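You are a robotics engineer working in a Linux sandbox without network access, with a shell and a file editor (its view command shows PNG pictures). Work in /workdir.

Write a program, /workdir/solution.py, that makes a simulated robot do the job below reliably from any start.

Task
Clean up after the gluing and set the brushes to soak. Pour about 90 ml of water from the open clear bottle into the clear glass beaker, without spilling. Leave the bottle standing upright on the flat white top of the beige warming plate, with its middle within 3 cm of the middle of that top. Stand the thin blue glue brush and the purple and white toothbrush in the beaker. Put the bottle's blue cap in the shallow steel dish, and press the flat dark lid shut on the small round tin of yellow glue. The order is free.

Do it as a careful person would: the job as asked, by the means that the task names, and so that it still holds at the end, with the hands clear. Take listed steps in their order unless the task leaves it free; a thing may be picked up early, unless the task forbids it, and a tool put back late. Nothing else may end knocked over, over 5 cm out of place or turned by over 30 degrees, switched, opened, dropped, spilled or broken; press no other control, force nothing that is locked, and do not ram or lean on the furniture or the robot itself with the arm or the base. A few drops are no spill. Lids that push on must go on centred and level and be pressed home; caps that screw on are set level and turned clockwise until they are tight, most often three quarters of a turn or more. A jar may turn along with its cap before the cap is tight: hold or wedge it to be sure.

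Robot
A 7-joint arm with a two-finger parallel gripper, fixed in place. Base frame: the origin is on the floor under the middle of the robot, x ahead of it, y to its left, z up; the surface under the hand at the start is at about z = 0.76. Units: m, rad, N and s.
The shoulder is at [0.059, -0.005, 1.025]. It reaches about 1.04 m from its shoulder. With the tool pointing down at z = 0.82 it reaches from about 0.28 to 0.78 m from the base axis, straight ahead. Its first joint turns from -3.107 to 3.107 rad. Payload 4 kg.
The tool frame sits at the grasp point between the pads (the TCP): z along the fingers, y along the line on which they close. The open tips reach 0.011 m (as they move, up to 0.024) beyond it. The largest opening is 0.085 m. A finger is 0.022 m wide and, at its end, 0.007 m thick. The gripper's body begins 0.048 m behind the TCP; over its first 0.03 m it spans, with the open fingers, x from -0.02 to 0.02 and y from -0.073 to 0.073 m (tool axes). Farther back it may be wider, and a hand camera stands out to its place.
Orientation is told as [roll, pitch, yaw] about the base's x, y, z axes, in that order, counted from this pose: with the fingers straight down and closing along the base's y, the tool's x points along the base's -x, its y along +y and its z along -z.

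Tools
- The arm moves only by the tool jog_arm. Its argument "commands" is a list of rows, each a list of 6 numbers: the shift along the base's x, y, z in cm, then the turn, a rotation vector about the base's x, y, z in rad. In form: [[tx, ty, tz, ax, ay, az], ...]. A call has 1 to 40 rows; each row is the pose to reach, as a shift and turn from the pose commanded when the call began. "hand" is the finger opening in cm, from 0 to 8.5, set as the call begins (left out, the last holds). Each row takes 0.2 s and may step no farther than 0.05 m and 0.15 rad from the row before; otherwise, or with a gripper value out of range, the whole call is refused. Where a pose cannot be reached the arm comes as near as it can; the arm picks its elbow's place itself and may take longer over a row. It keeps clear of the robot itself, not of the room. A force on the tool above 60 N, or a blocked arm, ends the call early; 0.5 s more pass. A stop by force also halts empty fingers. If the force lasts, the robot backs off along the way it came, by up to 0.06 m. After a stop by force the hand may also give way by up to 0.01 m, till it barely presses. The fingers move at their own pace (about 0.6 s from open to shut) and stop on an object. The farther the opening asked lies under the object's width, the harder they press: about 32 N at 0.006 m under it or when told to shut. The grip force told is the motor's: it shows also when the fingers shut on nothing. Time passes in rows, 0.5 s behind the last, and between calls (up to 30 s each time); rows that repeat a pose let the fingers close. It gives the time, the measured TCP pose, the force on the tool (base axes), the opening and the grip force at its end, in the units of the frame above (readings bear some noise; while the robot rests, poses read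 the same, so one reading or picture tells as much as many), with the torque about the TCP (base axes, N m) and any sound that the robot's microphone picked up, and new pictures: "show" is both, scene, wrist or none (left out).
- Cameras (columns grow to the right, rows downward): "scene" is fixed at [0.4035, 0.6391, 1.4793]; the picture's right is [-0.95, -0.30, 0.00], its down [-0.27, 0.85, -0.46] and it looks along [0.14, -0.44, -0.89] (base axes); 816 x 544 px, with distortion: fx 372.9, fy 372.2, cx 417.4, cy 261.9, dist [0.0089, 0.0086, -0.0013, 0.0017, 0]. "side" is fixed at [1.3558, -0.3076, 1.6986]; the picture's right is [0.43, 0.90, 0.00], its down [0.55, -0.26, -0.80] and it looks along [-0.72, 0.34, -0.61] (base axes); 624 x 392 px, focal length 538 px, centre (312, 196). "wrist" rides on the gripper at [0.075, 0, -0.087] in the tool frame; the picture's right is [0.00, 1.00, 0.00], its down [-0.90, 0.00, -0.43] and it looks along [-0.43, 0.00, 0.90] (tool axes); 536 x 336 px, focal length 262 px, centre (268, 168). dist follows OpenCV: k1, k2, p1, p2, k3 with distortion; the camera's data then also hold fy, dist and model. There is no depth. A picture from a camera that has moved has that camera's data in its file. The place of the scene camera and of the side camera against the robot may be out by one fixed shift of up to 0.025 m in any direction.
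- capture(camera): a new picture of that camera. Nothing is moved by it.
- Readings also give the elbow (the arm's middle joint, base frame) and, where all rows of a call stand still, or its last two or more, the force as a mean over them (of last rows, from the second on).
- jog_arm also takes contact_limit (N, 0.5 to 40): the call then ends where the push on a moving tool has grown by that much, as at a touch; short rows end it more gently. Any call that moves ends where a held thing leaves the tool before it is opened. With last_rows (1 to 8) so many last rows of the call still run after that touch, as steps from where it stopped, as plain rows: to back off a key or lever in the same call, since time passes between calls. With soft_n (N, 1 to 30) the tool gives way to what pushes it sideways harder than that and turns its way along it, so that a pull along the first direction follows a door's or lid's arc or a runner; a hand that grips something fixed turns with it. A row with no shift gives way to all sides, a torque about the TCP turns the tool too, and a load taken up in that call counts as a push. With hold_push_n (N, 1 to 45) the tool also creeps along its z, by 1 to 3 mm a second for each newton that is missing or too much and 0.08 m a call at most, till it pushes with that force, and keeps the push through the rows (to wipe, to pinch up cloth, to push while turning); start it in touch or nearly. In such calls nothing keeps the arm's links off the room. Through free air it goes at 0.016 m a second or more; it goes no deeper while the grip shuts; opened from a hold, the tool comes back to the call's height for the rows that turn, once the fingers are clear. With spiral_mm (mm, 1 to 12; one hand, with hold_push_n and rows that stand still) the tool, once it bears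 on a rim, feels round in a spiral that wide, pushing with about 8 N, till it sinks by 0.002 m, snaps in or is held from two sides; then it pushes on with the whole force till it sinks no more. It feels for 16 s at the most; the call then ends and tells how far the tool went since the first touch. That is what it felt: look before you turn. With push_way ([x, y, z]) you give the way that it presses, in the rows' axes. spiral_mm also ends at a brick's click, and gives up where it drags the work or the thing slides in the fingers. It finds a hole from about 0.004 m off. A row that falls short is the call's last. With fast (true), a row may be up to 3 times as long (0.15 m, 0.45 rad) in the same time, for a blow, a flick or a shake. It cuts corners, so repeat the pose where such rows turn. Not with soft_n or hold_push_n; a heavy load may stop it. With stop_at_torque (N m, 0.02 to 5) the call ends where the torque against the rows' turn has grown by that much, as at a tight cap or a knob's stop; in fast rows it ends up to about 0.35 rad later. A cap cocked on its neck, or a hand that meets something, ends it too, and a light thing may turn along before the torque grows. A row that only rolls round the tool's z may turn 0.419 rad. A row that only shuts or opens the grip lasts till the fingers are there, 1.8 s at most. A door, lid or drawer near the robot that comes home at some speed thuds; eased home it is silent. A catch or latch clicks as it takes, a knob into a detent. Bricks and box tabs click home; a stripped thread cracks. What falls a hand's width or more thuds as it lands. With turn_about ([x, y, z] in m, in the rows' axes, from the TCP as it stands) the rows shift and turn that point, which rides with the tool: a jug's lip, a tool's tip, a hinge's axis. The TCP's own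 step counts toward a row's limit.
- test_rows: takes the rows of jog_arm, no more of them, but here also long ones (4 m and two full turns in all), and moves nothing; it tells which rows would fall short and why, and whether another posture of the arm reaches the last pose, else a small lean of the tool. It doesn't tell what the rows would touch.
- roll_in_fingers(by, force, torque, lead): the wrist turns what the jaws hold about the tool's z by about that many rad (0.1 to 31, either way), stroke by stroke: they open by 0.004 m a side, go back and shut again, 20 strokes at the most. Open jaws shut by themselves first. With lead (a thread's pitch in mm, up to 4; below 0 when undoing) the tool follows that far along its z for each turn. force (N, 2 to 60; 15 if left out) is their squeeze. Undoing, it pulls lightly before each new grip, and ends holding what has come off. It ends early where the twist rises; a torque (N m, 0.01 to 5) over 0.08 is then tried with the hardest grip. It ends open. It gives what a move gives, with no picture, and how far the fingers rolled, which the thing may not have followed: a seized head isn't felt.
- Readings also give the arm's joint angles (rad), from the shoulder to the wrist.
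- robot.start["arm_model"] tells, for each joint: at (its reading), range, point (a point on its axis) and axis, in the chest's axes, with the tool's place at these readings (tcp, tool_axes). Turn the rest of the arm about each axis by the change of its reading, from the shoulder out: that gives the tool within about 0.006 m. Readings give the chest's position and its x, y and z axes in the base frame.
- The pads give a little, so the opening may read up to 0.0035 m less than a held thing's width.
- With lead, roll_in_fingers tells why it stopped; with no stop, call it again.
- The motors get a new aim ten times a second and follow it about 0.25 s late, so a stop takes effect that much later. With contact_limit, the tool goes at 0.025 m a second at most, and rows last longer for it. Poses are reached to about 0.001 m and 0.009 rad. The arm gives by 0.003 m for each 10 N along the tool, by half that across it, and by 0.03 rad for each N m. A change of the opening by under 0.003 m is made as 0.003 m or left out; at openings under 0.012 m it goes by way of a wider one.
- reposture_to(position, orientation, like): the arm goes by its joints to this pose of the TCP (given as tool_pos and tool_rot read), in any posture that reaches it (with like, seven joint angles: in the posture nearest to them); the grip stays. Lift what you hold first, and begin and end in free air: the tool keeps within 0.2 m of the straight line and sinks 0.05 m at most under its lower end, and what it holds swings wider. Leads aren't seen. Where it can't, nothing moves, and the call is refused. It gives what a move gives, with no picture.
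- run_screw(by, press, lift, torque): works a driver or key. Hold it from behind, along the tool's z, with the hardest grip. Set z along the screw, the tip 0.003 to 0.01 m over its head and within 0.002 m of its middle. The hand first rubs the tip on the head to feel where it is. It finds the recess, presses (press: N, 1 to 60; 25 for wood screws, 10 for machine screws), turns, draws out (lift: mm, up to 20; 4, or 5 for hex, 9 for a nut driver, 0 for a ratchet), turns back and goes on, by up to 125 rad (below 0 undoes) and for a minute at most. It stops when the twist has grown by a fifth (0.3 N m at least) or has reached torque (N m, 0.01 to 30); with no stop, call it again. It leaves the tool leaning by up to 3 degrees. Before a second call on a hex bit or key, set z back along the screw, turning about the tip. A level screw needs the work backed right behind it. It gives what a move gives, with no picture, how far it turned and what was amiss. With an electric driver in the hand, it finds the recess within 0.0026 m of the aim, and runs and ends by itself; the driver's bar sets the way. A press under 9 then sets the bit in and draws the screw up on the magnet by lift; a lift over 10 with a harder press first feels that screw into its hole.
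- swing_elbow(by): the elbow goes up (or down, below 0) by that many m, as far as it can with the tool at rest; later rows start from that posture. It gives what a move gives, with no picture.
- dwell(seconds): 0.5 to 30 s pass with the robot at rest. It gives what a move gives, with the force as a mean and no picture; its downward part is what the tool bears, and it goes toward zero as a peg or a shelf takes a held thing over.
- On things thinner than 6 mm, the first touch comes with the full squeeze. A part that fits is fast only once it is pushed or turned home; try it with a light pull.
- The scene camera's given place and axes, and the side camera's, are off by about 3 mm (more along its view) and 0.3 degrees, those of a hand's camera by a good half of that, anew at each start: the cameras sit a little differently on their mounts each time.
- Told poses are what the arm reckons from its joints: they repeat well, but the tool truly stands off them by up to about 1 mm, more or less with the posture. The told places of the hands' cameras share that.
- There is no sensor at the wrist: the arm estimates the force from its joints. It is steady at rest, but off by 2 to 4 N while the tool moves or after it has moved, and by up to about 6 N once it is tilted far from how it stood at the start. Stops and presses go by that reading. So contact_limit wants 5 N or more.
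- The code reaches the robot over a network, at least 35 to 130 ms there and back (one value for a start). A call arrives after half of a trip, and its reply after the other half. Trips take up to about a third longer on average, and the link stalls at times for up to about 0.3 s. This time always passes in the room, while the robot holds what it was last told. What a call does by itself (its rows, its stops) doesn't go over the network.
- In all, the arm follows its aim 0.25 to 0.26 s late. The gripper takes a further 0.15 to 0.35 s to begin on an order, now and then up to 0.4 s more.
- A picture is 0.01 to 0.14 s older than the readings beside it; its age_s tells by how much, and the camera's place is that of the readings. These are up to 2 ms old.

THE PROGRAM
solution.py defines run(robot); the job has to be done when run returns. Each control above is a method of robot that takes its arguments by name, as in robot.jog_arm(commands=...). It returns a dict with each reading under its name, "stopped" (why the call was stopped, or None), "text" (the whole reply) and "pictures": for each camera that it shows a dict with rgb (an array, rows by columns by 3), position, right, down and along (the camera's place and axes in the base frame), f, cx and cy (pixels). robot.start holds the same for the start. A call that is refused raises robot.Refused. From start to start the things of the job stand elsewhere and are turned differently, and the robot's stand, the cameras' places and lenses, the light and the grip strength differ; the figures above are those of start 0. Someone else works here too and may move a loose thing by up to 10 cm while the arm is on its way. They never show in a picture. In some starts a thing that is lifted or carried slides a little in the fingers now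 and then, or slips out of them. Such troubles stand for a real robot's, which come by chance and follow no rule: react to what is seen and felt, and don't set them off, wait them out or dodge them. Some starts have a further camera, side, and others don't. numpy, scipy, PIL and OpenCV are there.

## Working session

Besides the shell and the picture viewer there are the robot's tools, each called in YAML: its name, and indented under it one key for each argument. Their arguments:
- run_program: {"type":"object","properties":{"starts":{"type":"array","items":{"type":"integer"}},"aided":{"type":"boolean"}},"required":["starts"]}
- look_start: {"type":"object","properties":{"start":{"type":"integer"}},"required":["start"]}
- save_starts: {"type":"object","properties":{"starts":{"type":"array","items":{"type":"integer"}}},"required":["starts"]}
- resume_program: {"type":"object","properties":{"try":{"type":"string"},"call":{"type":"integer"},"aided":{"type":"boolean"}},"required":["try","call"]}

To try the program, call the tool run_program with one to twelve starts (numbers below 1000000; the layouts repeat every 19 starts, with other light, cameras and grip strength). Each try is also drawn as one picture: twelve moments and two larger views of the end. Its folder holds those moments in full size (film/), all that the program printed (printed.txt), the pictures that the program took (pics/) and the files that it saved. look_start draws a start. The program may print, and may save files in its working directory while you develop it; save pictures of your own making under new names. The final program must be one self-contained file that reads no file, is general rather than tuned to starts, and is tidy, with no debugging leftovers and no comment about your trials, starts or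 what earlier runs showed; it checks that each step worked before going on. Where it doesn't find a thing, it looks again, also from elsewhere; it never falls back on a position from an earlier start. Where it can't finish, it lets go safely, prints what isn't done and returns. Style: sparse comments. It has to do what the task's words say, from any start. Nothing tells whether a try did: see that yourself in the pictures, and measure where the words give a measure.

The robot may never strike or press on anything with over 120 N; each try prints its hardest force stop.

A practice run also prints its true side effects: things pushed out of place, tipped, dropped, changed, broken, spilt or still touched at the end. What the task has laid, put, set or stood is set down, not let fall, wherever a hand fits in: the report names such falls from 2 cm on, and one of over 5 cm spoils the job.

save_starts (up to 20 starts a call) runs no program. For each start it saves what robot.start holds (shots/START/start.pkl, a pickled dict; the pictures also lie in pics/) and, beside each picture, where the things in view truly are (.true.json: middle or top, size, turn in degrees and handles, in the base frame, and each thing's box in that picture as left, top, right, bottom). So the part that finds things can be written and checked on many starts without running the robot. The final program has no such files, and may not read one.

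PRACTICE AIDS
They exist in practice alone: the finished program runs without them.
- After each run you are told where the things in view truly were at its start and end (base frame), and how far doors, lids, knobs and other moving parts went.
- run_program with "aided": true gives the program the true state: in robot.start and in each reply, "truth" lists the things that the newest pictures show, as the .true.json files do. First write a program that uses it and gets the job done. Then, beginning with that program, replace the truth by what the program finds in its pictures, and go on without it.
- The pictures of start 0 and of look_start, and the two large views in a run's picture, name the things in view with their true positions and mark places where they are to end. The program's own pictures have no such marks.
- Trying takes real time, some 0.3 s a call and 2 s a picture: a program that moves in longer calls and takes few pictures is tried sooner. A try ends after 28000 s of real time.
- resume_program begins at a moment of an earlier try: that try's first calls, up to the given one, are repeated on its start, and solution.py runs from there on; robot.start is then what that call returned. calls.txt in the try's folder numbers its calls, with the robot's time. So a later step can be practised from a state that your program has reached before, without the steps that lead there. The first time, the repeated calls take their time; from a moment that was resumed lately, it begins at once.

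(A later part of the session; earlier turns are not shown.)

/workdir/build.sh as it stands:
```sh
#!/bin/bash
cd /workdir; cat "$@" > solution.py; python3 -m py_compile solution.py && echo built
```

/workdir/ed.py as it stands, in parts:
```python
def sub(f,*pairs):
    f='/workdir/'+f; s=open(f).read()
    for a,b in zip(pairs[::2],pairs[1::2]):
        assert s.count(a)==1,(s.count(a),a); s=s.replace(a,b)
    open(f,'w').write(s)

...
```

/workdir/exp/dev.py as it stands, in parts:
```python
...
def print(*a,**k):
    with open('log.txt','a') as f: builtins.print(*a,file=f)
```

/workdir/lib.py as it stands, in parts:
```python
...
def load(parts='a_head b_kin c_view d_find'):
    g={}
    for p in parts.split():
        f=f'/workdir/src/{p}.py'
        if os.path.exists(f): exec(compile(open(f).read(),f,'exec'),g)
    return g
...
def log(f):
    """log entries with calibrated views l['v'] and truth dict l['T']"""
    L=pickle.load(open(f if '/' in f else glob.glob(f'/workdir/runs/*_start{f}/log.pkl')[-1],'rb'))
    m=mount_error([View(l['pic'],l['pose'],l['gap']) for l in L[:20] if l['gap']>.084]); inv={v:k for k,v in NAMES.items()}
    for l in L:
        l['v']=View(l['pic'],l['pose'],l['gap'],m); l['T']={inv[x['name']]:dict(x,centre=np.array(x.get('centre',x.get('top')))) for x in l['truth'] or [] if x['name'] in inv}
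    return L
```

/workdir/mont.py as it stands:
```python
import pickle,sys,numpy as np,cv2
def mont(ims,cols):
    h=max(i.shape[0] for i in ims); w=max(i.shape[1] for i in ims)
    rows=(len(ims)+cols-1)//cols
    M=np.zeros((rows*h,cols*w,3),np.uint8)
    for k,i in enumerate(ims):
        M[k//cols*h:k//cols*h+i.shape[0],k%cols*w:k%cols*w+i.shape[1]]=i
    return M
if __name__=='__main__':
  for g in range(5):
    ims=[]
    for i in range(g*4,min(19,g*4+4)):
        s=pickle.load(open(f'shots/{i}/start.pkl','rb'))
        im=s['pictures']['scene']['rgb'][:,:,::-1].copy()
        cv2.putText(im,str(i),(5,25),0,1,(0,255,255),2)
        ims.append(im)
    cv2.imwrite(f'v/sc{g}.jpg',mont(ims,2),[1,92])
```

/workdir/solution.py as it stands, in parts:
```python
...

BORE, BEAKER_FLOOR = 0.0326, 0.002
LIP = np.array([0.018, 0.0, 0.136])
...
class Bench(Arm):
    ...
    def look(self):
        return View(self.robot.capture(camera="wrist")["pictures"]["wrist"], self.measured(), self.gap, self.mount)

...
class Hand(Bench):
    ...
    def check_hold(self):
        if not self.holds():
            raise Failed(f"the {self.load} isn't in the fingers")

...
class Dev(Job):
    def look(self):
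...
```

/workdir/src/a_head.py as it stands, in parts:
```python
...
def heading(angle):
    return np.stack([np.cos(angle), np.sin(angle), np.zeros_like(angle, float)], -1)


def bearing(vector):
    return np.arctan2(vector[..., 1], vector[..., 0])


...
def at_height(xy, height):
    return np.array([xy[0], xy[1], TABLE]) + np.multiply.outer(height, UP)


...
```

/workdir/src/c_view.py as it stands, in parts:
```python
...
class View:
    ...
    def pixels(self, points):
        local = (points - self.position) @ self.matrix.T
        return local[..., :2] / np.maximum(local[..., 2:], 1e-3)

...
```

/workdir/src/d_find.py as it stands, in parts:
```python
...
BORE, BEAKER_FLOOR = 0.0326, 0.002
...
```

```bash
cd /workdir && cat src/g_hand.py src/i_run.py
```

```text
# ---------------------------------------------------------------- taking up and setting down

NODS = [0.0, 0.5]


def pinch(xy, head, lean, width, low):
    """The tool pose that puts the pads round a flat thing with their lowest corner at the height `low`."""
    tip = tip_reach(width)
    back = tip * np.sin(lean) - 0.011 * np.cos(lean) * np.clip(lean / 0.7, -1, 1)
    height = low + tip * np.cos(lean) + 0.011 * np.abs(np.sin(lean))
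    return at_height((0, 0), height) + np.r_[xy, 0] - back[..., None] * heading(head), hand_frame(head, lean)


def width_of(name):
    return STICK[name].width if name in STICK else 2 * ROUND[name].radius


class Hand(Bench):
    def holds(self):
        return abs(self.gap - width_of(self.load)) < 0.006 and self.last["finger_force"] > 5

    def check_hold(self):
        if not self.holds():
            raise Failed(f"the {self.load} isn't in the fingers")

    def balls(self):
        return with_load(hand_balls(self.gap), self.load, self.held)

    def carrying(self, place):
        """The tool pose that has the held thing at that place."""
        return compose(place, inverse(self.held))

    def carried(self):
        return compose(self.measured(), self.held)

    def refit(self, view):
        self.check_hold()
        fit = fit_lid if self.load == "lid" else fit_bottle
        self.held = fit(view, self.measured(), self.held) or self.held

    def close_on(self, name, pose, opening=OPEN):
        if opening < OPEN:
            self.grip(opening)
        self.trail.append(self.pose)
        if not self.attempt(pose, step=0.005, contact_limit=9):
            self.stale.add(name)
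            raise Failed(f"the hand met something on its way to the {name}")
        self.grip(0.0)
        place = self.place_of(name)
        if name in ROUND:
            place = place[0], about_z(bearing(pose[1][:, 0]))
        self.load, self.held = name, compose(inverse(self.measured()), place)
        self.held[0][1] = 0.0
        del self.room.cylinders[name]
        self.check_hold()

    def touch_down(self, pose):
        self.step_to(raised(pose, 0.014), step=0.02)
        self.check_hold()
        self.attempt(raised(pose, -0.008), step=0.002, contact_limit=6)
        self.check_hold()

    def release(self, spot, room=0.016):
        name, self.load = self.load, None
        self.grip(self.gap + room)
        if spot:
            self.note(name, spot)

    def bringings(self, name, held, target, height, distance):
        """Legs for carrying a flat thing up to another, looking at that from the distance, and laying it on it."""
        xy, balls = self.spots[target].xy, with_load(hand_balls(width_of(name)), name, held)
        head, farther = grid(HEADS, [0.0, 0.035, 0.07])
        down = compose((at_height(xy, height), about_z(head)), inverse(held))
        view = sighting(down[1], at_height(xy, 0.02), (distance + farther)[:, None], up=0.28)
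        return [Leg(self.overhead(view), balls, [name]), Leg(view, balls, [name]), Leg(raised(down, 0.05), balls, [name]),
                Leg(down, hand_balls(width_of(name) + 0.016), [name, target])], 4 * farther

    def fetch(self, name, low, target, height, distance):
        """Picks up a flat round thing and takes it near another. Returns the pose in which it rests on that."""
        width, leans = width_of(name), np.arange(0, 0.85, 0.1)
        grips = inverse(pinch((0, 0), 0 * leans, leans, width, low))
        ease = [self.ease(*self.bringings(name, compose(take(grips, i), (TABLE * UP, np.eye(3))), target, height, distance))
                for i in range(len(leans))]
        head, lean = grid(HEADS, leans)

        def plan():
            xy, _, lift = self.spots[name]
            grasp = pinch(xy, head, lean, width, low + lift)
            hover = raised(grasp, 0.06)
            return [Leg(self.overhead(hover), hand_balls(OPEN)), Leg(hover, hand_balls(OPEN), [name]),
                    Leg(grasp, hand_balls(min(width + 0.022, OPEN)), [name])], 0.3 * lean - np.interp(lean, leans, ease)

        self.grip(OPEN)
        _, (grasp,) = self.approach(name, plan)
        self.close_on(name, grasp, width + 0.022)
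        self.retreat()
        self.check_hold()
        return self.approach(target, lambda: self.bringings(name, self.held, target, height, distance))[1][-1]

    def settings(self, place, nod=0.0):
        """Legs for setting the held thing down at these places and drawing the hand off it."""
        down, balls = self.carrying(place), self.balls()
        empty = hand_balls(min(self.gap + 0.016, OPEN))
        hover, away = raised(down, 0.05), backed(down, 0.09) if self.load == "bottle" else raised(down, 0.05)
        return [Leg(self.overhead(nodded(hover, nod)), balls), Leg(hover, balls), Leg(down, empty), Leg(away, empty),
                Leg(self.overhead(nodded(away, nod)), empty)]

    def set_down(self, spot):
        name = self.load
        angles, nod = grid([spot.angle] if name in STICK else HEADS, NODS if name == "bottle" else [0.0])
        legs = self.settings(place_at(name, spot._replace(angle=angles)), nod)
        index, (_, hover, down, away, above) = self.set_out(legs, 0.3 * nod, steady=name == "bottle")
        self.step_to(hover, step=0.025)
        if name == "bottle":
            self.refit(self.look())
            down = self.carrying(place_at(name, spot._replace(angle=angles[index])))
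        self.touch_down(down)
        self.release(spot)
        self.trail = [above]
        self.go(away, step=0.015)
        self.retreat()

    def put_back(self):
        """Sets what is held down where it came from, or else on a free place near there."""
        home, body = self.spots[self.load], body_balls(self.load)
        offsets = np.r_[np.zeros((1, 3)), circle(0.02, 0.0, 6), circle(0.045, 0.0, 8), circle(0.075, 0.0, 10)]
        spots = [Spot(home.xy + offset[:2], home.angle) for offset in offsets]
        spots = [s for s in spots if self.room.clearance(placed(place_at(self.load, s), body[:, :3]), body[:, 3]) > 0]
        for spot in [home] * (self.load == "bottle" and home.lift > 0) + spots:
            with suppress(NoWay):
                return self.set_down(spot)
        raise NoWay(f"there is no place for the {self.load}")

    def let_go(self):
        """Lowers what is held till it rests on something, and takes the hand off it."""
        (place, frame), name = self.carried(), self.load
        spot = Spot(place[:2], bearing(frame[:, 0]))
        down = self.carrying(place_at(name, spot))
        self.attempt((self.pose[0], down[1]), step=0.02)
        self.attempt(raised(down, -0.005), step=0.005, contact_limit=6)
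        self.release(spot)
        self.stale.add(name)
        self.attempt(backed(self.pose, 0.09), self.overhead(backed(self.pose, 0.09)), step=0.015)

    def recover(self):
        """Gets the hand out, and what it holds back on the bench."""
        for _ in range(3):
            try:
                if self.load and not self.holds():
                    self.spots[self.load] = Spot(self.carried()[0][:2])
                    self.stale.add(self.load)
                    self.release(None, 0.03)
                self.retreat()
                return self.put_back() if self.load else None
            except Failed:
                self.trail = self.trail[:-1]
        self.trail = []
        if self.load:
            self.let_go()

    # ---- the whole

    def steps(self):
        """Each step with its check."""
        steps = {"pour the water": (self.pour, self.enough_poured),
                 "park the bottle": (self.park_bottle, self.bottle_parked),
                 "put the cap in the dish": (self.stow_cap, self.cap_stowed),
                 "shut the tin": (self.shut_tin, self.tin_shut)}
        for name in STICK:
            steps[f"stand the {name} in the beaker"] = partial(self.soak, name), partial(self.soaking, name)
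        return steps

    def tried(self, action, title):
        """False if the action fails or says so."""
        try:
            result = action()
            return result is None or bool(result)
        except (Failed, self.robot.Refused) as trouble:
            print(f"{title}: {trouble}")
            self.recover()
            if isinstance(trouble, NoWay):
                self.room.leeway = min(self.room.leeway + 0.003, 0.006)
            return False

    def work(self):
        """Goes through the steps till all are found done in one round. Returns those that are not."""
        for tries in (3, 2, 1, 0):
            undone = []
            for title, (action, check) in self.steps().items():
                self.room.leeway = 0.0
                if not self.tried(check, title):
                    undone.append(title)
                    waits = title.startswith("stand") and tries > 1 and not self.enough_poured()
                    for _ in range(0 if waits else tries):
                        self.tried(action, title)
                        if self.tried(check, title):
                            break
            if not undone:
                break
        return undone


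def run(robot):
    job = Job(robot)
    undone = job.work() if job.tried(job.survey, "look round") else list(job.steps())
    print("Not done: " + "; ".join(undone) if undone else "The job is done.")
```

```bash
cd /workdir && cat src/h_job.py; cat exp/dev.py exp/e8.py exp/r_close.py
```

```text
# ---------------------------------------------------------------- the job

WANTED_ML = 90.0
BOTTLE_GRIP, BOTTLE_LEAN, LOOK_TILT = 0.068, 0.96, 0.5
TWISTS = [-0.75, -0.4, 0.0, 0.4, 0.75]
DISH_FLOOR, TIN_RIM, LID_SEAT, SKIRT = 0.008, 0.02, 0.013, 0.0305


class Job(Hand):
    def __init__(self, robot):
        super().__init__(robot)
        self.poured, self.left, self.shut, self.standing = 0.0, None, False, {}

    # ---- water

    def pourings(self, held, head, side, twist):
        """Legs from a look past the bottle at the beaker to the steepest tilt over it, `twist` aside of the hand's heading."""
        xy, balls = self.spots["beaker"].xy, with_load(hand_balls(0.07), "bottle", held)
        over = [compose(bottle_over(xy, head + twist, tilt), inverse(spun(held, twist)))
                for tilt in np.linspace(LOOK_TILT, TILTS[-1], 8)]
        view = sighting(hand_frame(head, BOTTLE_LEAN - LOOK_TILT), at_height(xy, 0.02), 0.28, 0.62 * side)
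        return [Leg(pose, balls) for pose in (self.overhead(view), view, raised(view, 0.04), raised(over[0], 0.05))
                ] + [Leg(pose, balls, ["beaker"]) for pose in over]

    def pick_bottle(self, to_pour):
        pours = [np.linspace(-2.1, 2.1, 9), [-1, 1], TWISTS] if to_pour else [[0.0]] * 3
        head, nod, swing, side, twist = grid(HEADS, NODS, *pours)
        held = compose(inverse((BOTTLE_GRIP * UP, hand_frame(0.0, BOTTLE_LEAN))), (np.zeros(3), np.eye(3)))
        empty, full = hand_balls(OPEN), with_load(hand_balls(0.07), "bottle", held)

        def plan():
            xy, _, lift = self.spots["bottle"]
            grasp = np.tile(at_height(xy, lift + BOTTLE_GRIP), (len(head), 1)), hand_frame(head, BOTTLE_LEAN)
            far, near, lifted = backed(grasp, 0.1), backed(grasp, 0.05), raised(backed(grasp, 0.018), 0.04)
            legs = [Leg(near, empty), Leg(grasp, empty), Leg(lifted, hand_balls(0.07)),
                    Leg(self.overhead(nodded(lifted, nod)), full)]
            legs += self.pourings(held, head + swing, side, twist) if to_pour else []
            legs = [Leg(self.overhead(nodded(far, 0.45)), empty), Leg(far, empty)
                    ] + [leg._replace(skip=[*leg.skip, "bottle"]) for leg in legs]
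            return legs, 0.03 * np.abs(swing) + 0.1 * nod + 0.15 * np.abs(twist)

        self.grip(OPEN)
        _, (grasp, lifted, above, *_) = self.approach("bottle", plan, looks=2)
        self.close_on("bottle", grasp)
        self.trail = [above]
        self.go(lifted, step=0.01)
        self.retreat()
        self.refit(self.look())

    def tilt(self, head, start, end, pace):
        xy = self.spots["beaker"].xy
        tilts = np.linspace(start, end, int(abs(end - start) / pace) + 2)[1:]
        self.go(*[self.carrying(bottle_over(xy, head, tilt)) for tilt in tilts])

    def watch(self):
        """A view that shows the bottle in the fingers and the beaker in its place."""
        view = self.look()
        self.refit(view)
        outline = np.r_[circle(0.021, 0.136), circle(0.036, 0.09), circle(0.036, 0.0)]
        if not rim_seen(view.without(placed(self.carried(), outline)), self.spots["beaker"].xy):
            self.stale.add("beaker")
            raise Failed("the beaker has left its place")
        return view

    def flowing(self):
        first = self.look()
        self.robot.dwell(seconds=1)
        return stirring(first, self.watch(), placed(self.carried(), LIP)) > 5.5

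    def pour_some(self, head):
        """Tilts till the water runs, then on by a little less than the bottle's shape says is wanted."""
        now = tilt_for(self.left + 25) if self.left else 1.0
        try:
            self.tilt(head, LOOK_TILT, now, 0.07)
            self.watch()
            while not self.left and now < TILTS[-1]:
                before, now = now, tilt_for(np.interp(now, TILTS, VOLUMES) - 15)
                self.tilt(head, before, now, 0.025)
                if self.flowing():
                    self.left = np.interp(now, TILTS, VOLUMES) + 7
            amount = (WANTED_ML - self.poured) * (0.87 if self.poured > 50 else 0.75)
            self.left, self.poured = max((self.left or 0) - amount, VOLUMES[-1]), self.poured + min(amount, self.left or 0)
            self.tilt(head, now, tilt_for(self.left), 0.006)
            self.robot.dwell(seconds=4)
        finally:
            self.tilt(head, np.arccos(self.carried()[1][2, 2]), LOOK_TILT, 0.07)

    def pour(self):
        if self.standing:
            raise Failed("a brush stands in the way")
        self.need("bottle", "beaker")
        self.pick_bottle(to_pour=True)
        head, side, twist = grid(HEADS, [-1, 1], TWISTS)
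        index, (rise, hover, over, *_) = self.approach(
            "beaker", lambda: (self.pourings(self.held, head, side, twist), 0.15 * np.abs(twist)))
        beside, before, least, self.held = self.pose, self.view, self.poured, spun(self.held, twist[index])
        self.refit(before)
        for _ in range(5):
            self.step_to(rise, hover, over, step=0.025)
            self.pour_some(head[index] + twist[index])
            self.go(hover, rise, beside, step=0.025)
            del self.trail[-3:]
            self.robot.dwell(seconds=1)
            held, expected = self.held, self.poured
            self.poured = gauge(before, self.watch(), self.spots["beaker"].xy, least)
            if self.held is not held:
                self.left += max(expected - self.poured, 0)
            if self.poured > WANTED_ML - 5 or self.left == VOLUMES[-1]:
                break
            self.left = self.left if self.poured > 10 else None
        self.retreat()
        if not self.enough_poured():
            raise Failed("too little water has come out")

    def enough_poured(self):
        return self.poured > WANTED_ML - 12

    def park_bottle(self):
        if self.plate is None:
            raise Failed("the warming plate is nowhere to be seen")
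        if not self.load:
            self.pick_bottle(to_pour=False)
        self.set_down(Spot(self.plate, lift=PLATE_HEIGHT))

    def bottle_parked(self):
        if self.load or self.plate is None or self.lying("bottle"):
            return False
        views = self.inspect(at_height(self.plate, 0.12))
        score, _, xy = find_plate(views, Patch.around(self.plate, 0.2, 0.003))
        self.plate = xy if score > 0.5 else self.plate
        seen = self.detect("bottle", views, Patch.around(self.plate, 0.14, 0.0015), 0.1, PLATE_HEIGHT)
        return seen and norm(self.spots["bottle"].xy - self.plate) < 0.022

    # ---- cap and lid

    def stow_cap(self):
        self.need("cap", "dish")
        down = self.fetch("cap", 0.009, "dish", DISH_FLOOR, 0.24)
        self.step_to(raised(down, 0.05))
        self.touch_down(down)
        self.release(Spot(self.spots["dish"].xy, lift=DISH_FLOOR))
        self.retreat()

    def cap_stowed(self):
        if self.lying("cap"):
            return False
        views = self.revisit("dish", 0.02)
        return self.detect("cap", views, Patch.around(self.spots["dish"].xy, 0.055, 0.0015), lift=DISH_FLOOR)

    def hookings(self, xy, head):
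        """Legs that hook one side of the tilted lid over the rim, draw the tin snug into it and lay the lid level."""
        way, scale = grid(np.arange(4) * np.pi / 2, [1.0, 0.65, 0.35])
        legs = []
        for ahead, height, tilt in (0.006, 0.03, 0.17), (0.006, -0.0035, 0.17), (-0.003, -0.0035, 0.17), (-0.0045, -0.004, 0):
            frame = about_z(head + way) @ about_y(scale * tilt)
            edge = at_height(xy, TIN_RIM + height) + (SKIRT + scale * ahead)[:, None] * heading(head + way)
            pose = self.carrying((edge - SKIRT * frame[..., 0], frame @ about_z(-way)))
            legs.append(Leg(pose, hand_balls(self.gap), ["tin"]) if legs else Leg(pose, self.balls()))
        return legs, 0.3 * (way == 0) + 1.5 * (1 - scale) ** 2

    def seat_lid(self):
        """Lays the lid over the tin's rim, from another side where it doesn't sink."""
        head = bearing(compose(self.fetch("lid", 0.0015, "tin", TIN_RIM, 0.17), self.held)[1][:, 0])
        beside, tried = self.pose, []
        for _ in range(4):
            self.refit(self.view)
            legs, cost = self.hookings(fit_ring(self.view, self.spots["tin"].xy, *ROUND["tin"].rings[0][:2]), head)
            index, (_, *poses) = self.set_out(legs, cost + np.bincount(tried, minlength=len(cost)), steady=True)
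            self.trail += [beside, raised(poses[-1], 0.05)]
            self.attempt(*poses, raised(poses[-1], -0.007), step=0.002, angle=0.03)
            self.check_hold()
            if "snap" in self.heard or self.carried()[0][2] < TABLE + TIN_RIM - 0.0032:
                return
            tried.append(index)
            self.go(self.trail.pop(), self.trail.pop(), step=0.015)
            if not self.confirm("tin"):
                break
        raise Failed("the lid doesn't go over the tin's rim")

    def press_lid(self):
        """Presses on the middle of the lid with shut fingers."""
        head, lean = grid(HEADS, [0.0, 0.2, 0.4, 0.6])

        def plan():
            top = pinch(self.spots["lid"].xy, head, lean, 0.0, LID_SEAT + ROUND["lid"].height)
            return [Leg(pose, hand_balls(0.05), ["lid", "tin"]) for pose in (self.overhead(top), raised(top, 0.06), top)], lean

        self.grip(OPEN)
        _, (top,) = self.approach("lid", plan)
        self.grip(0.0)
        self.step_to(raised(top, 0.014), step=0.02)
        for depth in 0.012, 0.018, 0.024, 0.03:
            self.attempt(raised(top, -depth), step=0.002)
            self.shut = "snap" in self.heard or self.last["force"][2] > 27 and self.measured()[0][2] < top[0][2]
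            if self.shut or self.last["force"][2] > 30:
                break
        self.retreat()

    def shut_tin(self):
        self.need("lid", "tin")
        self.heard = ""
        self.seat_lid()
        self.attempt(raised(self.pose, -0.009), step=0.002)
        self.shut, xy = "snap" in self.heard, self.carried()[0][:2]
        self.note("tin", Spot(xy))
        self.go(raised(self.measured(), 0.0005))
        self.release(Spot(xy, lift=LID_SEAT))
        self.retreat()
        if not self.shut:
            self.press_lid()

    def tin_shut(self):
        if self.lying("lid") or "tin" not in self.spots:
            return False
        xy = self.spots["tin"].xy
        views = self.inspect(at_height(xy, 0.02))
        return self.detect("lid", views, Patch.around(xy, 0.045, 0.001), lift=LID_SEAT) and self.shut

    # ---- brushes

    def stick_grasps(self, name, spot, along, lean, flip):
        kind = STICK[name]
        place, frame = pinch(spot.xy, np.full(len(lean), spot.angle), lean, kind.width, 0.0012)
        grasp = place + along[:, None] * heading(spot.angle), frame @ about_z(flip)
        view = sighting(grasp[1], at_height(spot.xy, 0.0) + 0.065 * heading(spot.angle), 0.23, up=0.1)
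        return [Leg(self.overhead(view), hand_balls(OPEN)), Leg(view, hand_balls(OPEN), [name]),
                Leg(raised(grasp, 0.05), hand_balls(0.032), [name]), Leg(grasp, hand_balls(0.03), [name])]

    def end_grasps(self, name, spot):
        """Ways of taking a stick by the end of its handle so that it can be stood in the beaker."""
        kind = STICK[name]
        along, lean, flip = grid(np.array([0.5, 1.0, 1.6]), np.arange(0.0, 0.8, 0.15), [0.0, np.pi])
        cost = 0.25 * np.abs(lean - 0.5) + 0.03 * flip + 0.08 * np.abs(along - 1)
        legs = self.stick_grasps(name, spot, np.minimum(along * 0.16 * kind.length, kind.length - 0.11), lean, flip)
        return legs, cost, lambda i: self.possible(*self.dips(name, compose(inverse(take(legs[-1].pose, i)), place_at(name, spot))))

    def any_grasps(self, name, spot):
        along, lean, flip = grid(np.arange(0.015, STICK[name].handle + 0.02, 0.012), np.arange(-0.9, 0.95, 0.15), [0.0, np.pi])
        return self.stick_grasps(name, spot, along, lean, flip), 0.1 * np.abs(lean) + 2 * np.abs(along - 0.06)

    def pick_stick(self, name, grasps):
        self.grip(OPEN)
        _, (hover, grasp) = self.approach(name, lambda: grasps(name, self.spots[name]))
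        self.grip(0.03)
        self.step_to(hover)
        self.close_on(name, grasp)
        self.retreat()
        self.check_hold()

    def lay_handy(self, name):
        """Lays the held stick on a free place among the other things, from which it can be taken by its end."""
        length = STICK[name].length
        corners = cv2.convexHull(np.float32(np.concatenate(self.ground)))
        x, y, angle = grid(*[np.arange(a, b, 0.025) for a, b in zip(corners.min(0)[0], corners.max(0)[0])], HEADS[::2])
        middle = np.c_[x, y, np.full(len(x), TABLE + 0.006)]
        points = middle[:, None] + np.linspace(-0.5, 0.5, 12)[:, None] * length * heading(angle)[:, None]
        inside = np.array([min(cv2.pointPolygonTest(corners, tuple(p[i, :2]), True) for i in (0, -1)) for p in points])
        free = (inside > 0) & (self.room.clearance(points, 0.007) > 0.01)
        ends, angle = points[free, 0], angle[free]
        cost = 0.2 * np.abs(wrap(angle - bearing(ends))) + 0.5 * np.abs(norm(ends[:, :2]) - 0.5)
        found = []
        for index, _, _, score in self.ways(self.settings((ends, about_z(angle))), cost) if free.any() else ():
            spot = Spot(ends[index, :2], angle[index])
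            ease = self.ease(*self.end_grasps(name, spot))
            found += [(score + ease, spot)] if ease > IMPOSSIBLE else []
            if len(found) == 12:
                break
        for _, spot in sorted(found, key=lambda f: -f[0]):
            with suppress(NoWay):
                return self.set_down(spot)
        raise NoWay(f"there is no better place for the {name}")

    def dips(self, name, held):
        """Ways of standing a stick in the beaker, bristles down."""
        kind, xy = STICK[name], self.spots["beaker"].xy
        head, slant, aside = grid(HEADS, [0.05, 0.2, 0.35], [-0.015, 0.015] if self.standing else [0.0])
        balls, empty = with_load(hand_balls(kind.width), name, held), hand_balls(0.03)
        frame = about_z(head) @ about_y(np.pi / 2 - slant)
        tip = at_height(xy, 0.006) + 0.04 * slant[:, None] * heading(head) + aside[:, None] * heading(head + np.pi / 2)
        down = compose((tip - kind.length * frame[..., 0], frame), inverse(held))
        cost = -0.3 * slant
        for other in self.standing.values():
            shaft = tip[:, None] - np.linspace(0, kind.length, 12)[:, None] * frame[:, None, :, 0]
            offset = shaft[:, :, None] - (other + np.r_[xy, 0])
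            cost = cost + 30 * np.maximum(0.016 - np.hypot(norm(offset[..., :2]), np.maximum(offset[..., 2], 0)).min((1, 2)), 0)
        view = sighting(hand_frame(bearing(down[1][..., 1]) + np.pi / 2, CAMERA_TILT), at_height(xy, 0.095), 0.26, 0.32, 0.1)
        hover, away = raised(down, 0.115 + 0.035 * len(self.standing)), backed(down, 0.04)
        return [Leg(self.overhead(view), balls, [name]), Leg(view, balls, [name]), Leg(hover, balls, [name]),
                Leg(down, empty), Leg(away, empty), Leg(raised(away, 0.115), empty)], cost

    def soak(self, name):
        self.need(name, "beaker")
        if not self.possible(*self.end_grasps(name, self.spots[name])):
            self.pick_stick(name, self.any_grasps)
            self.lay_handy(name)
        self.pick_stick(name, self.end_grasps)
        _, (hover, down, away, above) = self.approach("beaker", lambda: self.dips(name, self.held))
        self.step_to(hover)
        self.check_hold()
        self.look()
        self.step_to(raised(down, 0.1), step=0.02)
        self.attempt(down, step=0.004, contact_limit=6)
        self.check_hold()
        if self.measured()[0][2] > down[0][2] + 0.025:
            raise Failed(f"the {name} doesn't go into the beaker")
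        self.release(None)
        self.stale.add(name)
        self.trail[-1:] = [above]
        self.go(backed(self.pose, 0.04), step=0.015)
        self.retreat()

    def soaking(self, name):
        if self.lying(name):
            return False
        views = self.revisit("beaker", 0.08)
        xy = self.spots["beaker"].xy
        score, points = find_standing(views, xy, STICK[name])
        self.standing.pop(name, None)
        if score > 0.6:
            self.standing[name] = points - np.r_[xy, 0]
            self.room.cylinders[name] = [(p[:2], 0.008, p[2] - TABLE + 0.004) for p in points[12::2]]
        return name in self.standing
import pickle, time
LOG=[]
def truth(r):
    return {x['name']:x for x in r['truth']}
def snap(a,tag='',cam='wrist',**kw):
    r=a.robot.capture(camera=cam); pic=r['pictures'][cam]
    LOG.append(dict(tag=tag,cam=cam,pic=pic,pose=a.measured(),gap=a.gap,truth=r.get('truth'),**kw))
    return pic
def save(name='log.pkl'): pickle.dump(LOG,open(name,'wb'))
def brief(r):
    return ' | '.join(l for l in r['text'].split('\n') if not l.startswith(('chest','elbow','joint','tool_','stops so')))
def tb(T,n):
    return [x for x in T if x['name']==n][0] if any(x['name']==n for x in T) else None
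def true_room(a,T):
    P=T['warming plate'].get('top',T['warming plate'].get('centre'))
    r=a.room
    r.add('plate',P,0.074,0,(0.07,0.11)); r.add('uv',(P[0],P[1]-0.25),0.06,0,(0.07,0.11))
    r.add('board',(P[0]-0.32,P[1]-0.1),0.17,0,(0.02,0.39))
    for dy in (0.23,0.03,-0.17): r.add(f'plug{dy}',(P[0]-0.279,P[1]+dy),0.126,0,(0.022,0.02))
    r.add('pot',(P[0]+0.058,P[1]+0.318),0.098,0.04); r.add('disp',(P[0]+0.063,P[1]+0.51),0.092,0,(0.029,0.029))
    r.add('charger',(P[0],P[1]+0.2),0.028,0,(0.075,0.048)); r.add('spray',(P[0]+0.27,P[1]-0.2),0.26,0.06)
    for n,k,rad,h in [('rinse bottle','bottle',.035,.136),('lab beaker','beaker',.038,.095),('screw dish','dish',.05,.028),('cap','cap',.024,.026),('tin of ultraviolet glue','tin',.03,.02)]:
        if n in T: r.add(k,T[n]['centre'],h,rad)
def model_start(robot,n):
    if 'arm_model' not in robot.start: robot.start['arm_model']=MODEL
def look_pose(target,dist,head,dep,under):
    R=hand_frame(head+np.pi,-(np.pi/2-dep-CAMERA_TILT)) if under else hand_frame(head,np.pi/2-dep+CAMERA_TILT)
    al=R@np.array([-0.431,0,0.9024])
    return np.array(target)-al*dist-R@CAMERA_AT,R
def try_look(a,pose,tag,skip=()):
    hb=hand_balls(a.gap)
    sws=np.array([-.9,-.6,-.3,0,.3,.6,.9]); up=(pose[0]*[1,1,0]+[0,0,max(1.08,pose[0][2])],pose[1]); q=a.kin.posture(up,sws)
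    _,s,c=a.rehearse(q,route([up,pose]),hb,skip); j=np.argmax(np.minimum(np.minimum(s,10*c),0.2)-0.02*abs(sws))
    if s[j]<0.05 or c[j]<0.012: print('skip',tag,s[j],c[j]); return
    a.reposture(up,q[j]); a.go(up,pose); snap(a,tag); a.go(up)
import builtins
def print(*a,**k):
    with open('log.txt','a') as f: builtins.print(*a,file=f)
import traceback, inspect
def tpose(t):
    return {k:(np.round(v,4).tolist() if not isinstance(v,str) else v) for k,v in t.items() if k not in('name','box','size','handles') and v is not None and not isinstance(v,dict)}
class Dev(Job):
    def look(self):
        r=self.robot.capture(camera='wrist'); pic=r['pictures']['wrist']
        tag='/'.join(f.function for f in inspect.stack()[1:6] if f.function not in('look_past_load','run','<module>','approach','tried','work'))
        LOG.append(dict(tag=tag,cam='wrist',pic=pic,pose=self.measured(),gap=self.gap,truth=r.get('truth'),load=self.load,held=self.held,spots={k:tuple(v) for k,v in self.spots.items()},t=r.get('t',self.last['t'])))
        if self.load and r.get('truth'):
            t=tb(r['truth'],NAMES[self.load]); c=self.carried()
            mid=placed(c,np.array([STICK[self.load].length/2,0,0]) if self.load in STICK else UP*ROUND[self.load].height/2)
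            if t and 'centre' in t and (self.load!='bottle' or norm(np.array(t['centre'])-mid)>.003): print('  held',len(LOG)-1,self.load,'true-exp (tool mm)',(1000*(np.array(t['centre'])-mid)@self.measured()[1]).round(1),round(self.gap,4),self.last['finger_force'])
        return View(pic,self.measured(),self.gap,self.mount)
    def detect(self,name,views,patch,margin=0.,lift=0.):
        old=self.spots.get(name)
        ok=super().detect(name,views,patch,margin,lift)
        if len(views)<10 or not ok:
            t=tb(LOG[-1]['truth'] or [],NAMES[name]); s=self.spots.get(name)
            mid=s and (s.xy+(STICK[name].length/2*heading(s.angle)[:2] if name in STICK else 0))
            print('  detect',len(LOG)-1,name,len(views),bool(ok),ok and mid.round(4),'moved',ok and old and round(1000*norm(s.xy-old.xy)),'err',ok and t and (1000*(mid-t['centre'][:2])).round(1))
        return ok
    def refit(self,view):
        old=self.held; super().refit(view); c=UP*ROUND[self.load].height
        if old is not self.held or self.load=='lid': print('  refit',len(LOG)-1,old is not self.held,(1000*(placed(self.held,c)-placed(old,c))).round(1),turn_of(self.held[1]@old[1].T).round(3))
    def follow(self,poses,**o):
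        ok=super().follow(poses,**o)
        if not ok or 'heard' in self.last['text'] or 'contact_limit' in o and self.load: print('  jog',self.last['t'],'to',poses[-1][0].round(4),'at',self.last['tool_pos'],'load z',self.load and self.carried()[0][2].round(4),'F',self.last['force'],self.gap,self.last['finger_force'],(self.last['stopped'] or '')[:60],self.last['text'].partition('heard')[2][:30].split('\n')[0])
        return ok
    def reposture(self,pose,q):
        try: ok=super().reposture(pose,q)
        except Failed: print('  reposture stopped',self.last['t'],self.last['tool_pos'],self.gap,self.last['stopped'][:60],self.last['text'].partition('heard')[2][:30].split('\n')[0]); raise
        if not ok or 'heard' in self.last['text']: print('  refused',pose[0].round(2),q.round(2),brief(self.last)[-200:])
        return ok
    def set_out(self,*a,**k):
        t0=time.process_time(); i,p=super().set_out(*a,**k)
        print('  plan',self.last['t'],i,'q',self.joints.round(1),[np.round(v[0],3) for v in self.rehearse(self.joints[None],route(p))],round(time.process_time()-t0,1)); return i,p
    def close_on(self,name,*a):
        super().close_on(name,*a); print('  got',name,self.last['t'],self.gap,self.last['finger_force'])
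    def tilt(self,head,a,b,pace):
        super().tilt(head,a,b,pace); print('  tilt',self.last['t'],round(np.degrees(b),1),'left',self.left,'poured',self.poured)
    def tried(self,action,title):
        print(title,getattr(action,'__name__',None) or action.func.__name__,self.last['t']); r=super().tried(action,title); print('  ->',r); return r
def logged(f,n=lambda r:r):
    def g(*a,**k):
        r=f(*a,**k); print('  ',f.__name__,len(LOG)-1,n(r)); return r
    return g
stirring=logged(stirring,lambda r:round(r,1)); mount_error=logged(mount_error,lambda r:(1000*r@CAMERA_AXES.T).round(1)); gauge=logged(gauge,lambda r:np.round(r,2)); find_standing=logged(find_standing,lambda r:round(r[0],2))
NAMES=dict(bottle='rinse bottle',beaker='lab beaker',cap='cap',dish='screw dish',tin='tin of ultraviolet glue',lid='glue tin lid',pot='tool pot',plate='warming plate')
NAMES.update({'glue brush':'glue brush','toothbrush':'toothbrush'})
Job=Dev; real_run=run
def run(robot):
    try: real_run(robot)
    except Exception: print(traceback.format_exc()); builtins.print('CRASH')
    save(); builtins.print(open('log.txt').read().split('\n')[-2])
class Dev2(Job):
    def park_bottle(self):
        super().park_bottle()
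        xy=self.spots['beaker'].xy
        head,dep,dist=grid(HEADS,[.3,.4,.5],[.19,.22])
        pose=sighting(hand_frame(head+np.pi,-(np.pi/2-dep-CAMERA_TILT)),at_height(xy,.03),dist[:,None])
        legs=[Leg(self.overhead(pose),hand_balls(OPEN)),Leg(pose,hand_balls(OPEN))]; cost=1.0*dep
        for k in range(2):
            try: i,(_,p)=self.set_out(legs,cost)
            except NoWay: return
            self.step_to(p); self.closeup(); self.retreat(); cost=cost+np.maximum(1.2-np.abs(wrap(head-head[i])),0)
    def closeup(self): self.look()
Job=Dev2
```

```bash
cd /workdir && cat lib.py show.py && python3 - <<'E'
from lib import *
import glob
for d in sorted(glob.glob('runs/017_*')):
    L=pickle.load(open(d+'/log.pkl','rb'))
    print(d,[i for i,l in enumerate(L) if 'closeup' in l['tag']], [x for x in open(d+'/log.txt') if 'gauge' in x][-1:] )
E
```

```text
import pickle,glob,os,sys,time
import numpy as np
def load(parts='a_head b_kin c_view d_find'):
    g={}
    for p in parts.split():
        f=f'/workdir/src/{p}.py'
        if os.path.exists(f): exec(compile(open(f).read(),f,'exec'),g)
    return g
G=load(); globals().update({k:v for k,v in G.items() if not k.startswith('__')})
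NAMES=dict(bottle='rinse bottle',beaker='lab beaker',cap='cap',dish='screw dish',tin='tin of ultraviolet glue',lid='glue tin lid',pot='tool pot',plate='warming plate')
NAMES.update({'glue brush':'glue brush','toothbrush':'toothbrush'})
def scan(f,n=None):
    L=pickle.load(open(f,'rb'))[:n]; T={}
    for l in L:
        for x in l['truth'] or []: T.setdefault(x['name'],dict(x,centre=x.get('centre',x.get('top'))))
    return [View(l['pic'],l['pose'],l['gap']) for l in L],{k:T[v] for k,v in NAMES.items() if v in T}
SCANS=sorted(glob.glob('/workdir/runs/009_*/log.pkl'))
OLD=sorted(glob.glob('/workdir/runs/007_*/log.pkl'))
def log(f):
    """log entries with calibrated views l['v'] and truth dict l['T']"""
    L=pickle.load(open(f if '/' in f else glob.glob(f'/workdir/runs/*_start{f}/log.pkl')[-1],'rb'))
    m=mount_error([View(l['pic'],l['pose'],l['gap']) for l in L[:20] if l['gap']>.084]); inv={v:k for k,v in NAMES.items()}
    for l in L:
        l['v']=View(l['pic'],l['pose'],l['gap'],m); l['T']={inv[x['name']]:dict(x,centre=np.array(x.get('centre',x.get('top')))) for x in l['truth'] or [] if x['name'] in inv}
    return L
import pickle,sys,cv2,numpy as np
from mont import mont
L=pickle.load(open(sys.argv[1],'rb'))
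idx=eval(sys.argv[2]) if len(sys.argv)>2 else range(len(L))
cols=int(sys.argv[3]) if len(sys.argv)>3 else 3
sc=float(sys.argv[4]) if len(sys.argv)>4 else 1
ims=[]
for i in idx:
    if i>=len(L): break
    im=L[i]['pic']['rgb'][:,:,::-1].copy()
    im=cv2.resize(im,None,fx=sc,fy=sc,interpolation=cv2.INTER_CUBIC)
    cv2.putText(im,f"{i} {L[i]['tag']}",(5,20),0,0.6,(0,255,255),1)
    ims.append(im)
cv2.imwrite('v/s.jpg',mont(ims,cols),[1,93])
runs/017_start50000 [55, 56] ['   gauge 53 88.5\n']
runs/017_start50001 [55, 56] ['   gauge 53 92.0\n']
runs/017_start50002 [55, 56] ['   gauge 53 91.0\n']
runs/017_start50003 [57, 58] ['   gauge 55 90.5\n']
runs/017_start50004 [55, 56] ['   gauge 53 90.0\n']
runs/017_start50005 [57, 58] ['   gauge 55 88.0\n']
runs/017_start50006 [55, 56] ['   gauge 53 91.0\n']
runs/017_start50007 [] []
runs/017_start50008 [65, 66] ['   gauge 63 92.0\n']
runs/017_start50009 [55, 56] ['   gauge 53 90.5\n']
runs/017_start50010 [55, 56] ['   gauge 53 90.5\n']
runs/017_start50011 [51, 52] ['   gauge 49 87.5\n']
```

```bash
cd /workdir && cat > t53.py <<'E'
from lib import *
from mont import mont
ims=[]
for s in sys.argv[1:]:
    L=log(s)
    for l in L:
        if 'closeup' not in l['tag']: continue
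        v=l['v']; c=l['T']['beaker']['centre'][:2]
        p=v.pixels(at_height(c,.035)[None])[0]; k=4; w,h=70,55
        x0,y0=int(p[0])-w,int(p[1])-h
        im=cv2.warpAffine(l['pic']['rgb'][:,:,::-1],np.float32([[k,0,-k*x0+(k-1)/2],[0,k,-k*y0+(k-1)/2]]),(2*w*k,2*h*k),flags=cv2.INTER_CUBIC)
        for ml,col in (80,(0,0,255)),(90,(0,255,0)),(100,(255,0,0)):
            z=BEAKER_FLOOR+ml*1e-6/(np.pi*BORE**2)
            b=bearing(at_height(c,0)-v.position)
            for a in (0,np.pi,0.8,np.pi+.8):
                pts=at_height(c,z)+BORE*heading(b+a+np.linspace(-.08,.08,3))
                q=(v.pixels(pts)-[x0,y0])*k+(k-1)/2
                cv2.polylines(im,[np.int32(q*8)],False,col,1,cv2.LINE_AA,3)
        cv2.putText(im,s,(5,20),0,.6,(0,255,255),1); ims.append(im)
        break
cv2.imwrite('v/s.jpg',mont(ims,3),[1,93])
E
python3 t53.py 50000 50001 50002 50003 50004 50011
```

```text
(no output)
```

View /workdir/v/s.jpg

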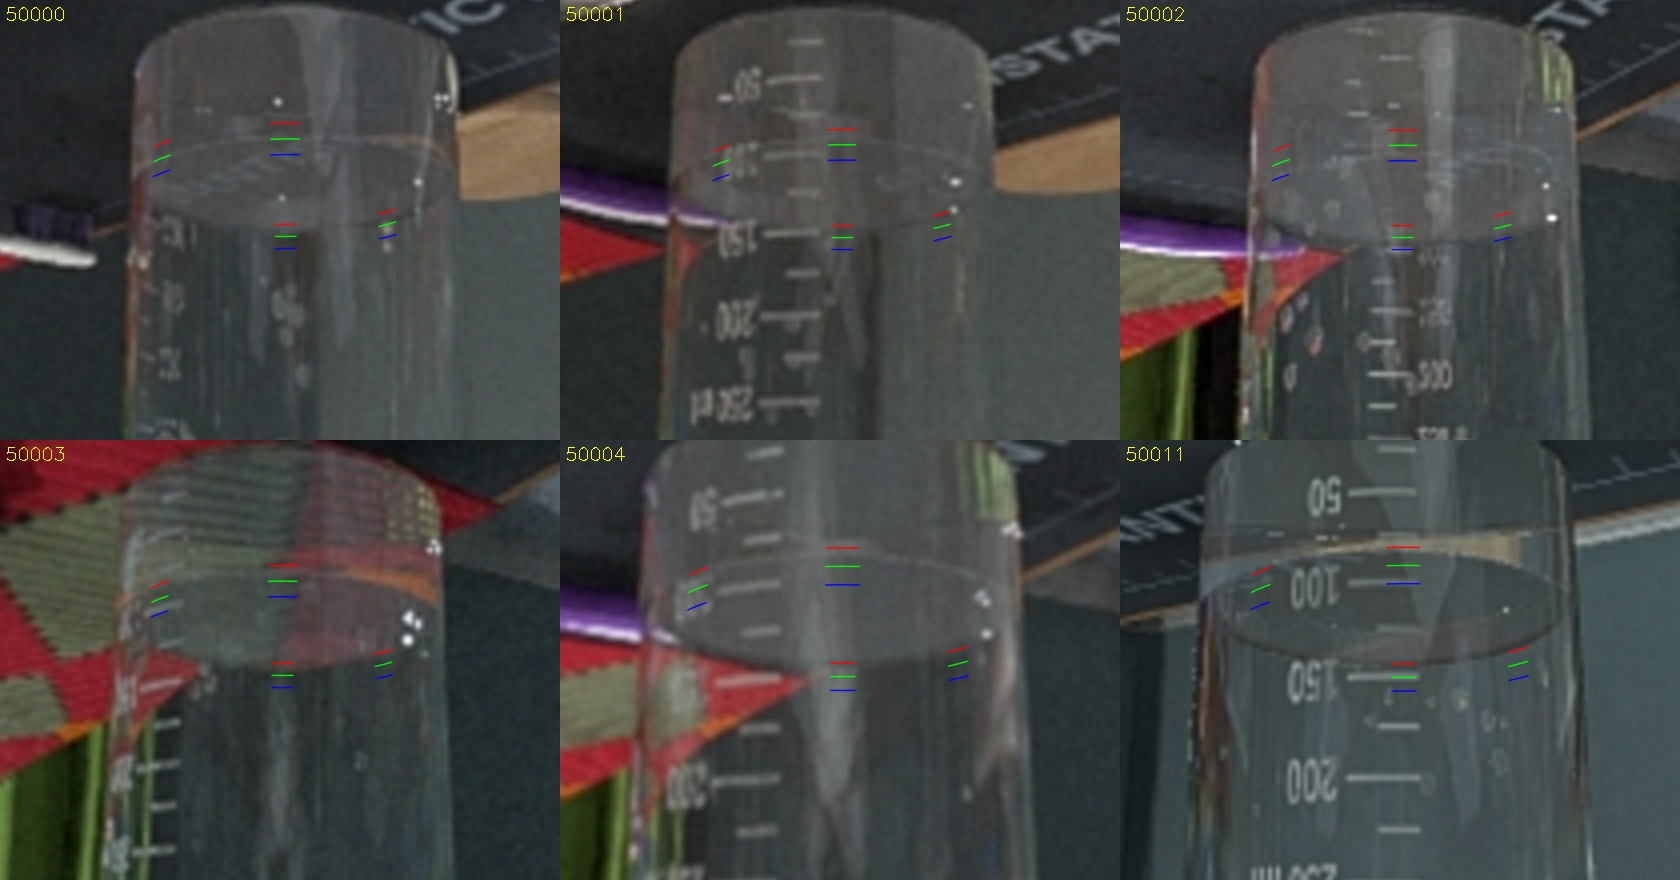

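```bash
cd /workdir && python3 t53.py 50005 50006 50008 50009 50010
```

```text
(no output)
```

View /workdir/v/s.jpg

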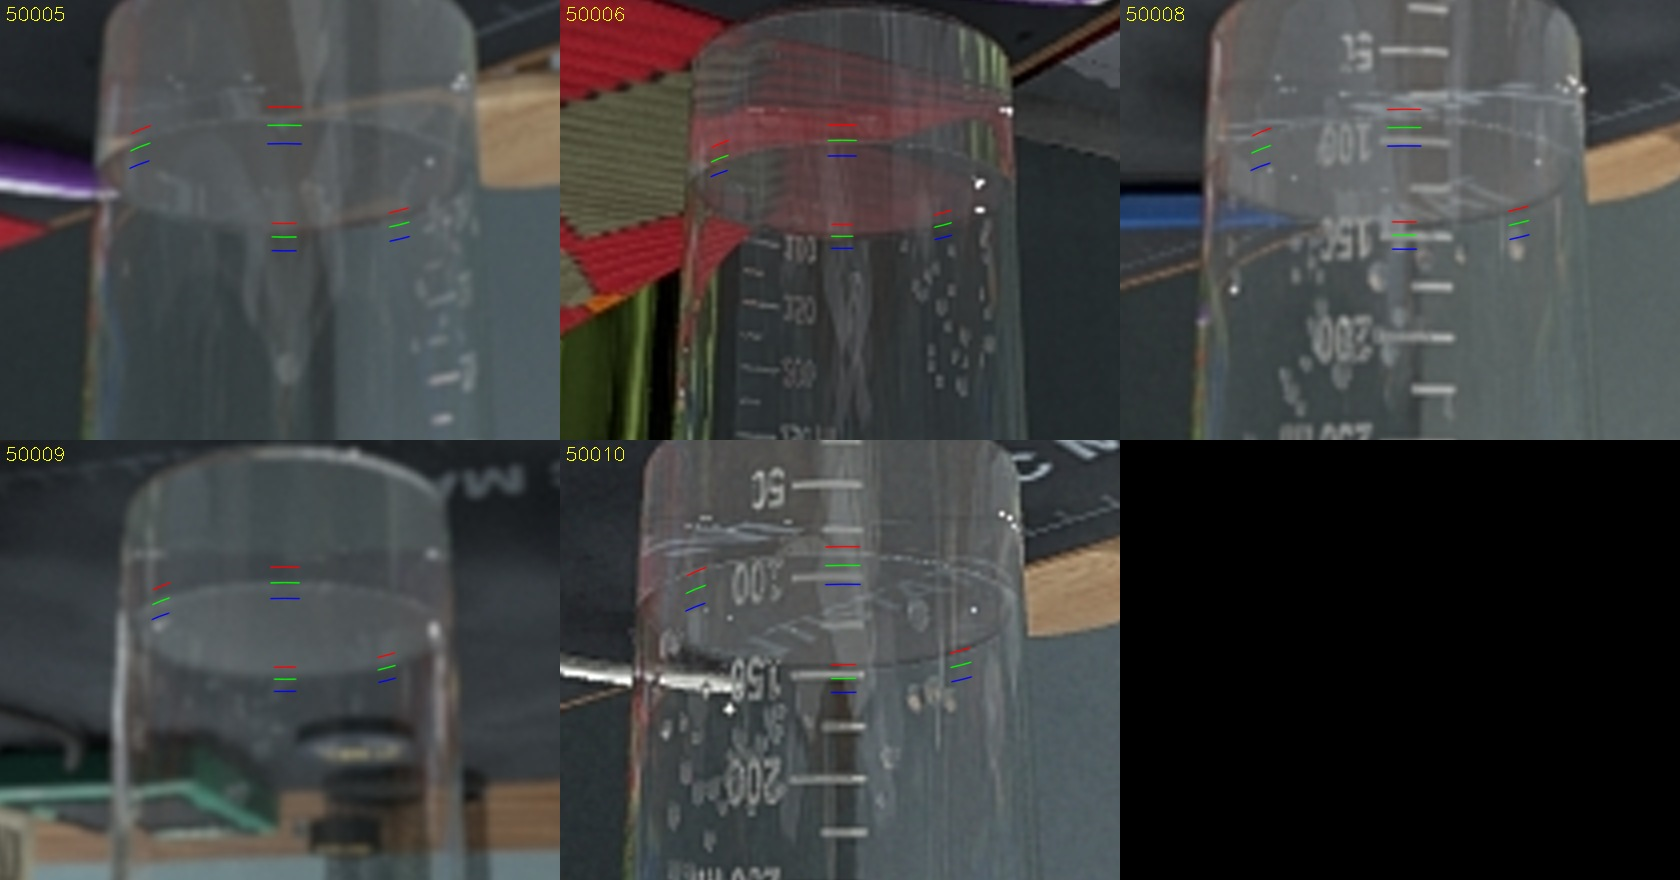

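```bash
cd /workdir && cat ed.py && python3 - <<'E'
from ed import *
sub('d_find','BORE, BEAKER_FLOOR = 0.0326, 0.002','BORE, BEAKER_FLOOR = 0.0326, 0.003')
sub('h_job','''        self.check_hold()
        self.look()
''','''        self.check_hold()
''')
E
grep -n "BEAKER_FLOOR" src/*.py; ./build.sh src/[a-z]_*.py; wc solution.py; python3 -m pyflakes solution.py 2>&1 | head
```

```text
def sub(f,*pairs):
    f='/workdir/'+f; s=open(f).read()
    for a,b in zip(pairs[::2],pairs[1::2]):
        assert s.count(a)==1,(s.count(a),a); s=s.replace(a,b)
    open(f,'w').write(s)

def cut(f,a,b,new):
    """replace from marker a up to (not including) marker b"""
    s=open('/workdir/'+f).read(); assert s.count(a)==1,a; i=s.index(a); k=s.index(b,i) if b else len(s); open('/workdir/'+f,'w').write(s[:i]+new+s[k:])
src/d_find.py:347:BORE, BEAKER_FLOOR = 0.0326, 0.002
src/d_find.py:397:    points = at_height(xy, BEAKER_FLOOR + amounts * 1e-6 / (np.pi * BORE ** 2))[:, None] + (BORE + 0.0007) * heading(angles)
built
 1654  9107 78955 solution.py
python3.13: No module named pyflakesTraceback (most recent call last):
  File "<stdin>", line 2, in <module>
  File "/workdir/ed.py", line 2, in sub
    f='/workdir/'+f; s=open(f).read()
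                       ~~~~^^^
FileNotFoundError: [Errno 2] No such file or directory: '/workdir/d_find'
```

```bash
cd /workdir && python3 - <<'E'
from ed import *
sub('src/d_find.py','BORE, BEAKER_FLOOR = 0.0326, 0.002','BORE, BEAKER_FLOOR = 0.0326, 0.003')
sub('src/h_job.py','''        self.check_hold()
        self.look()
''','''        self.check_hold()
''')
E
grep -n "BEAKER_FLOOR =" src/*.py; ./build.sh src/[a-z]_*.py; cp solution.py bak/solution_018.py
```

```text
src/d_find.py:347:BORE, BEAKER_FLOOR = 0.0326, 0.003
built
```

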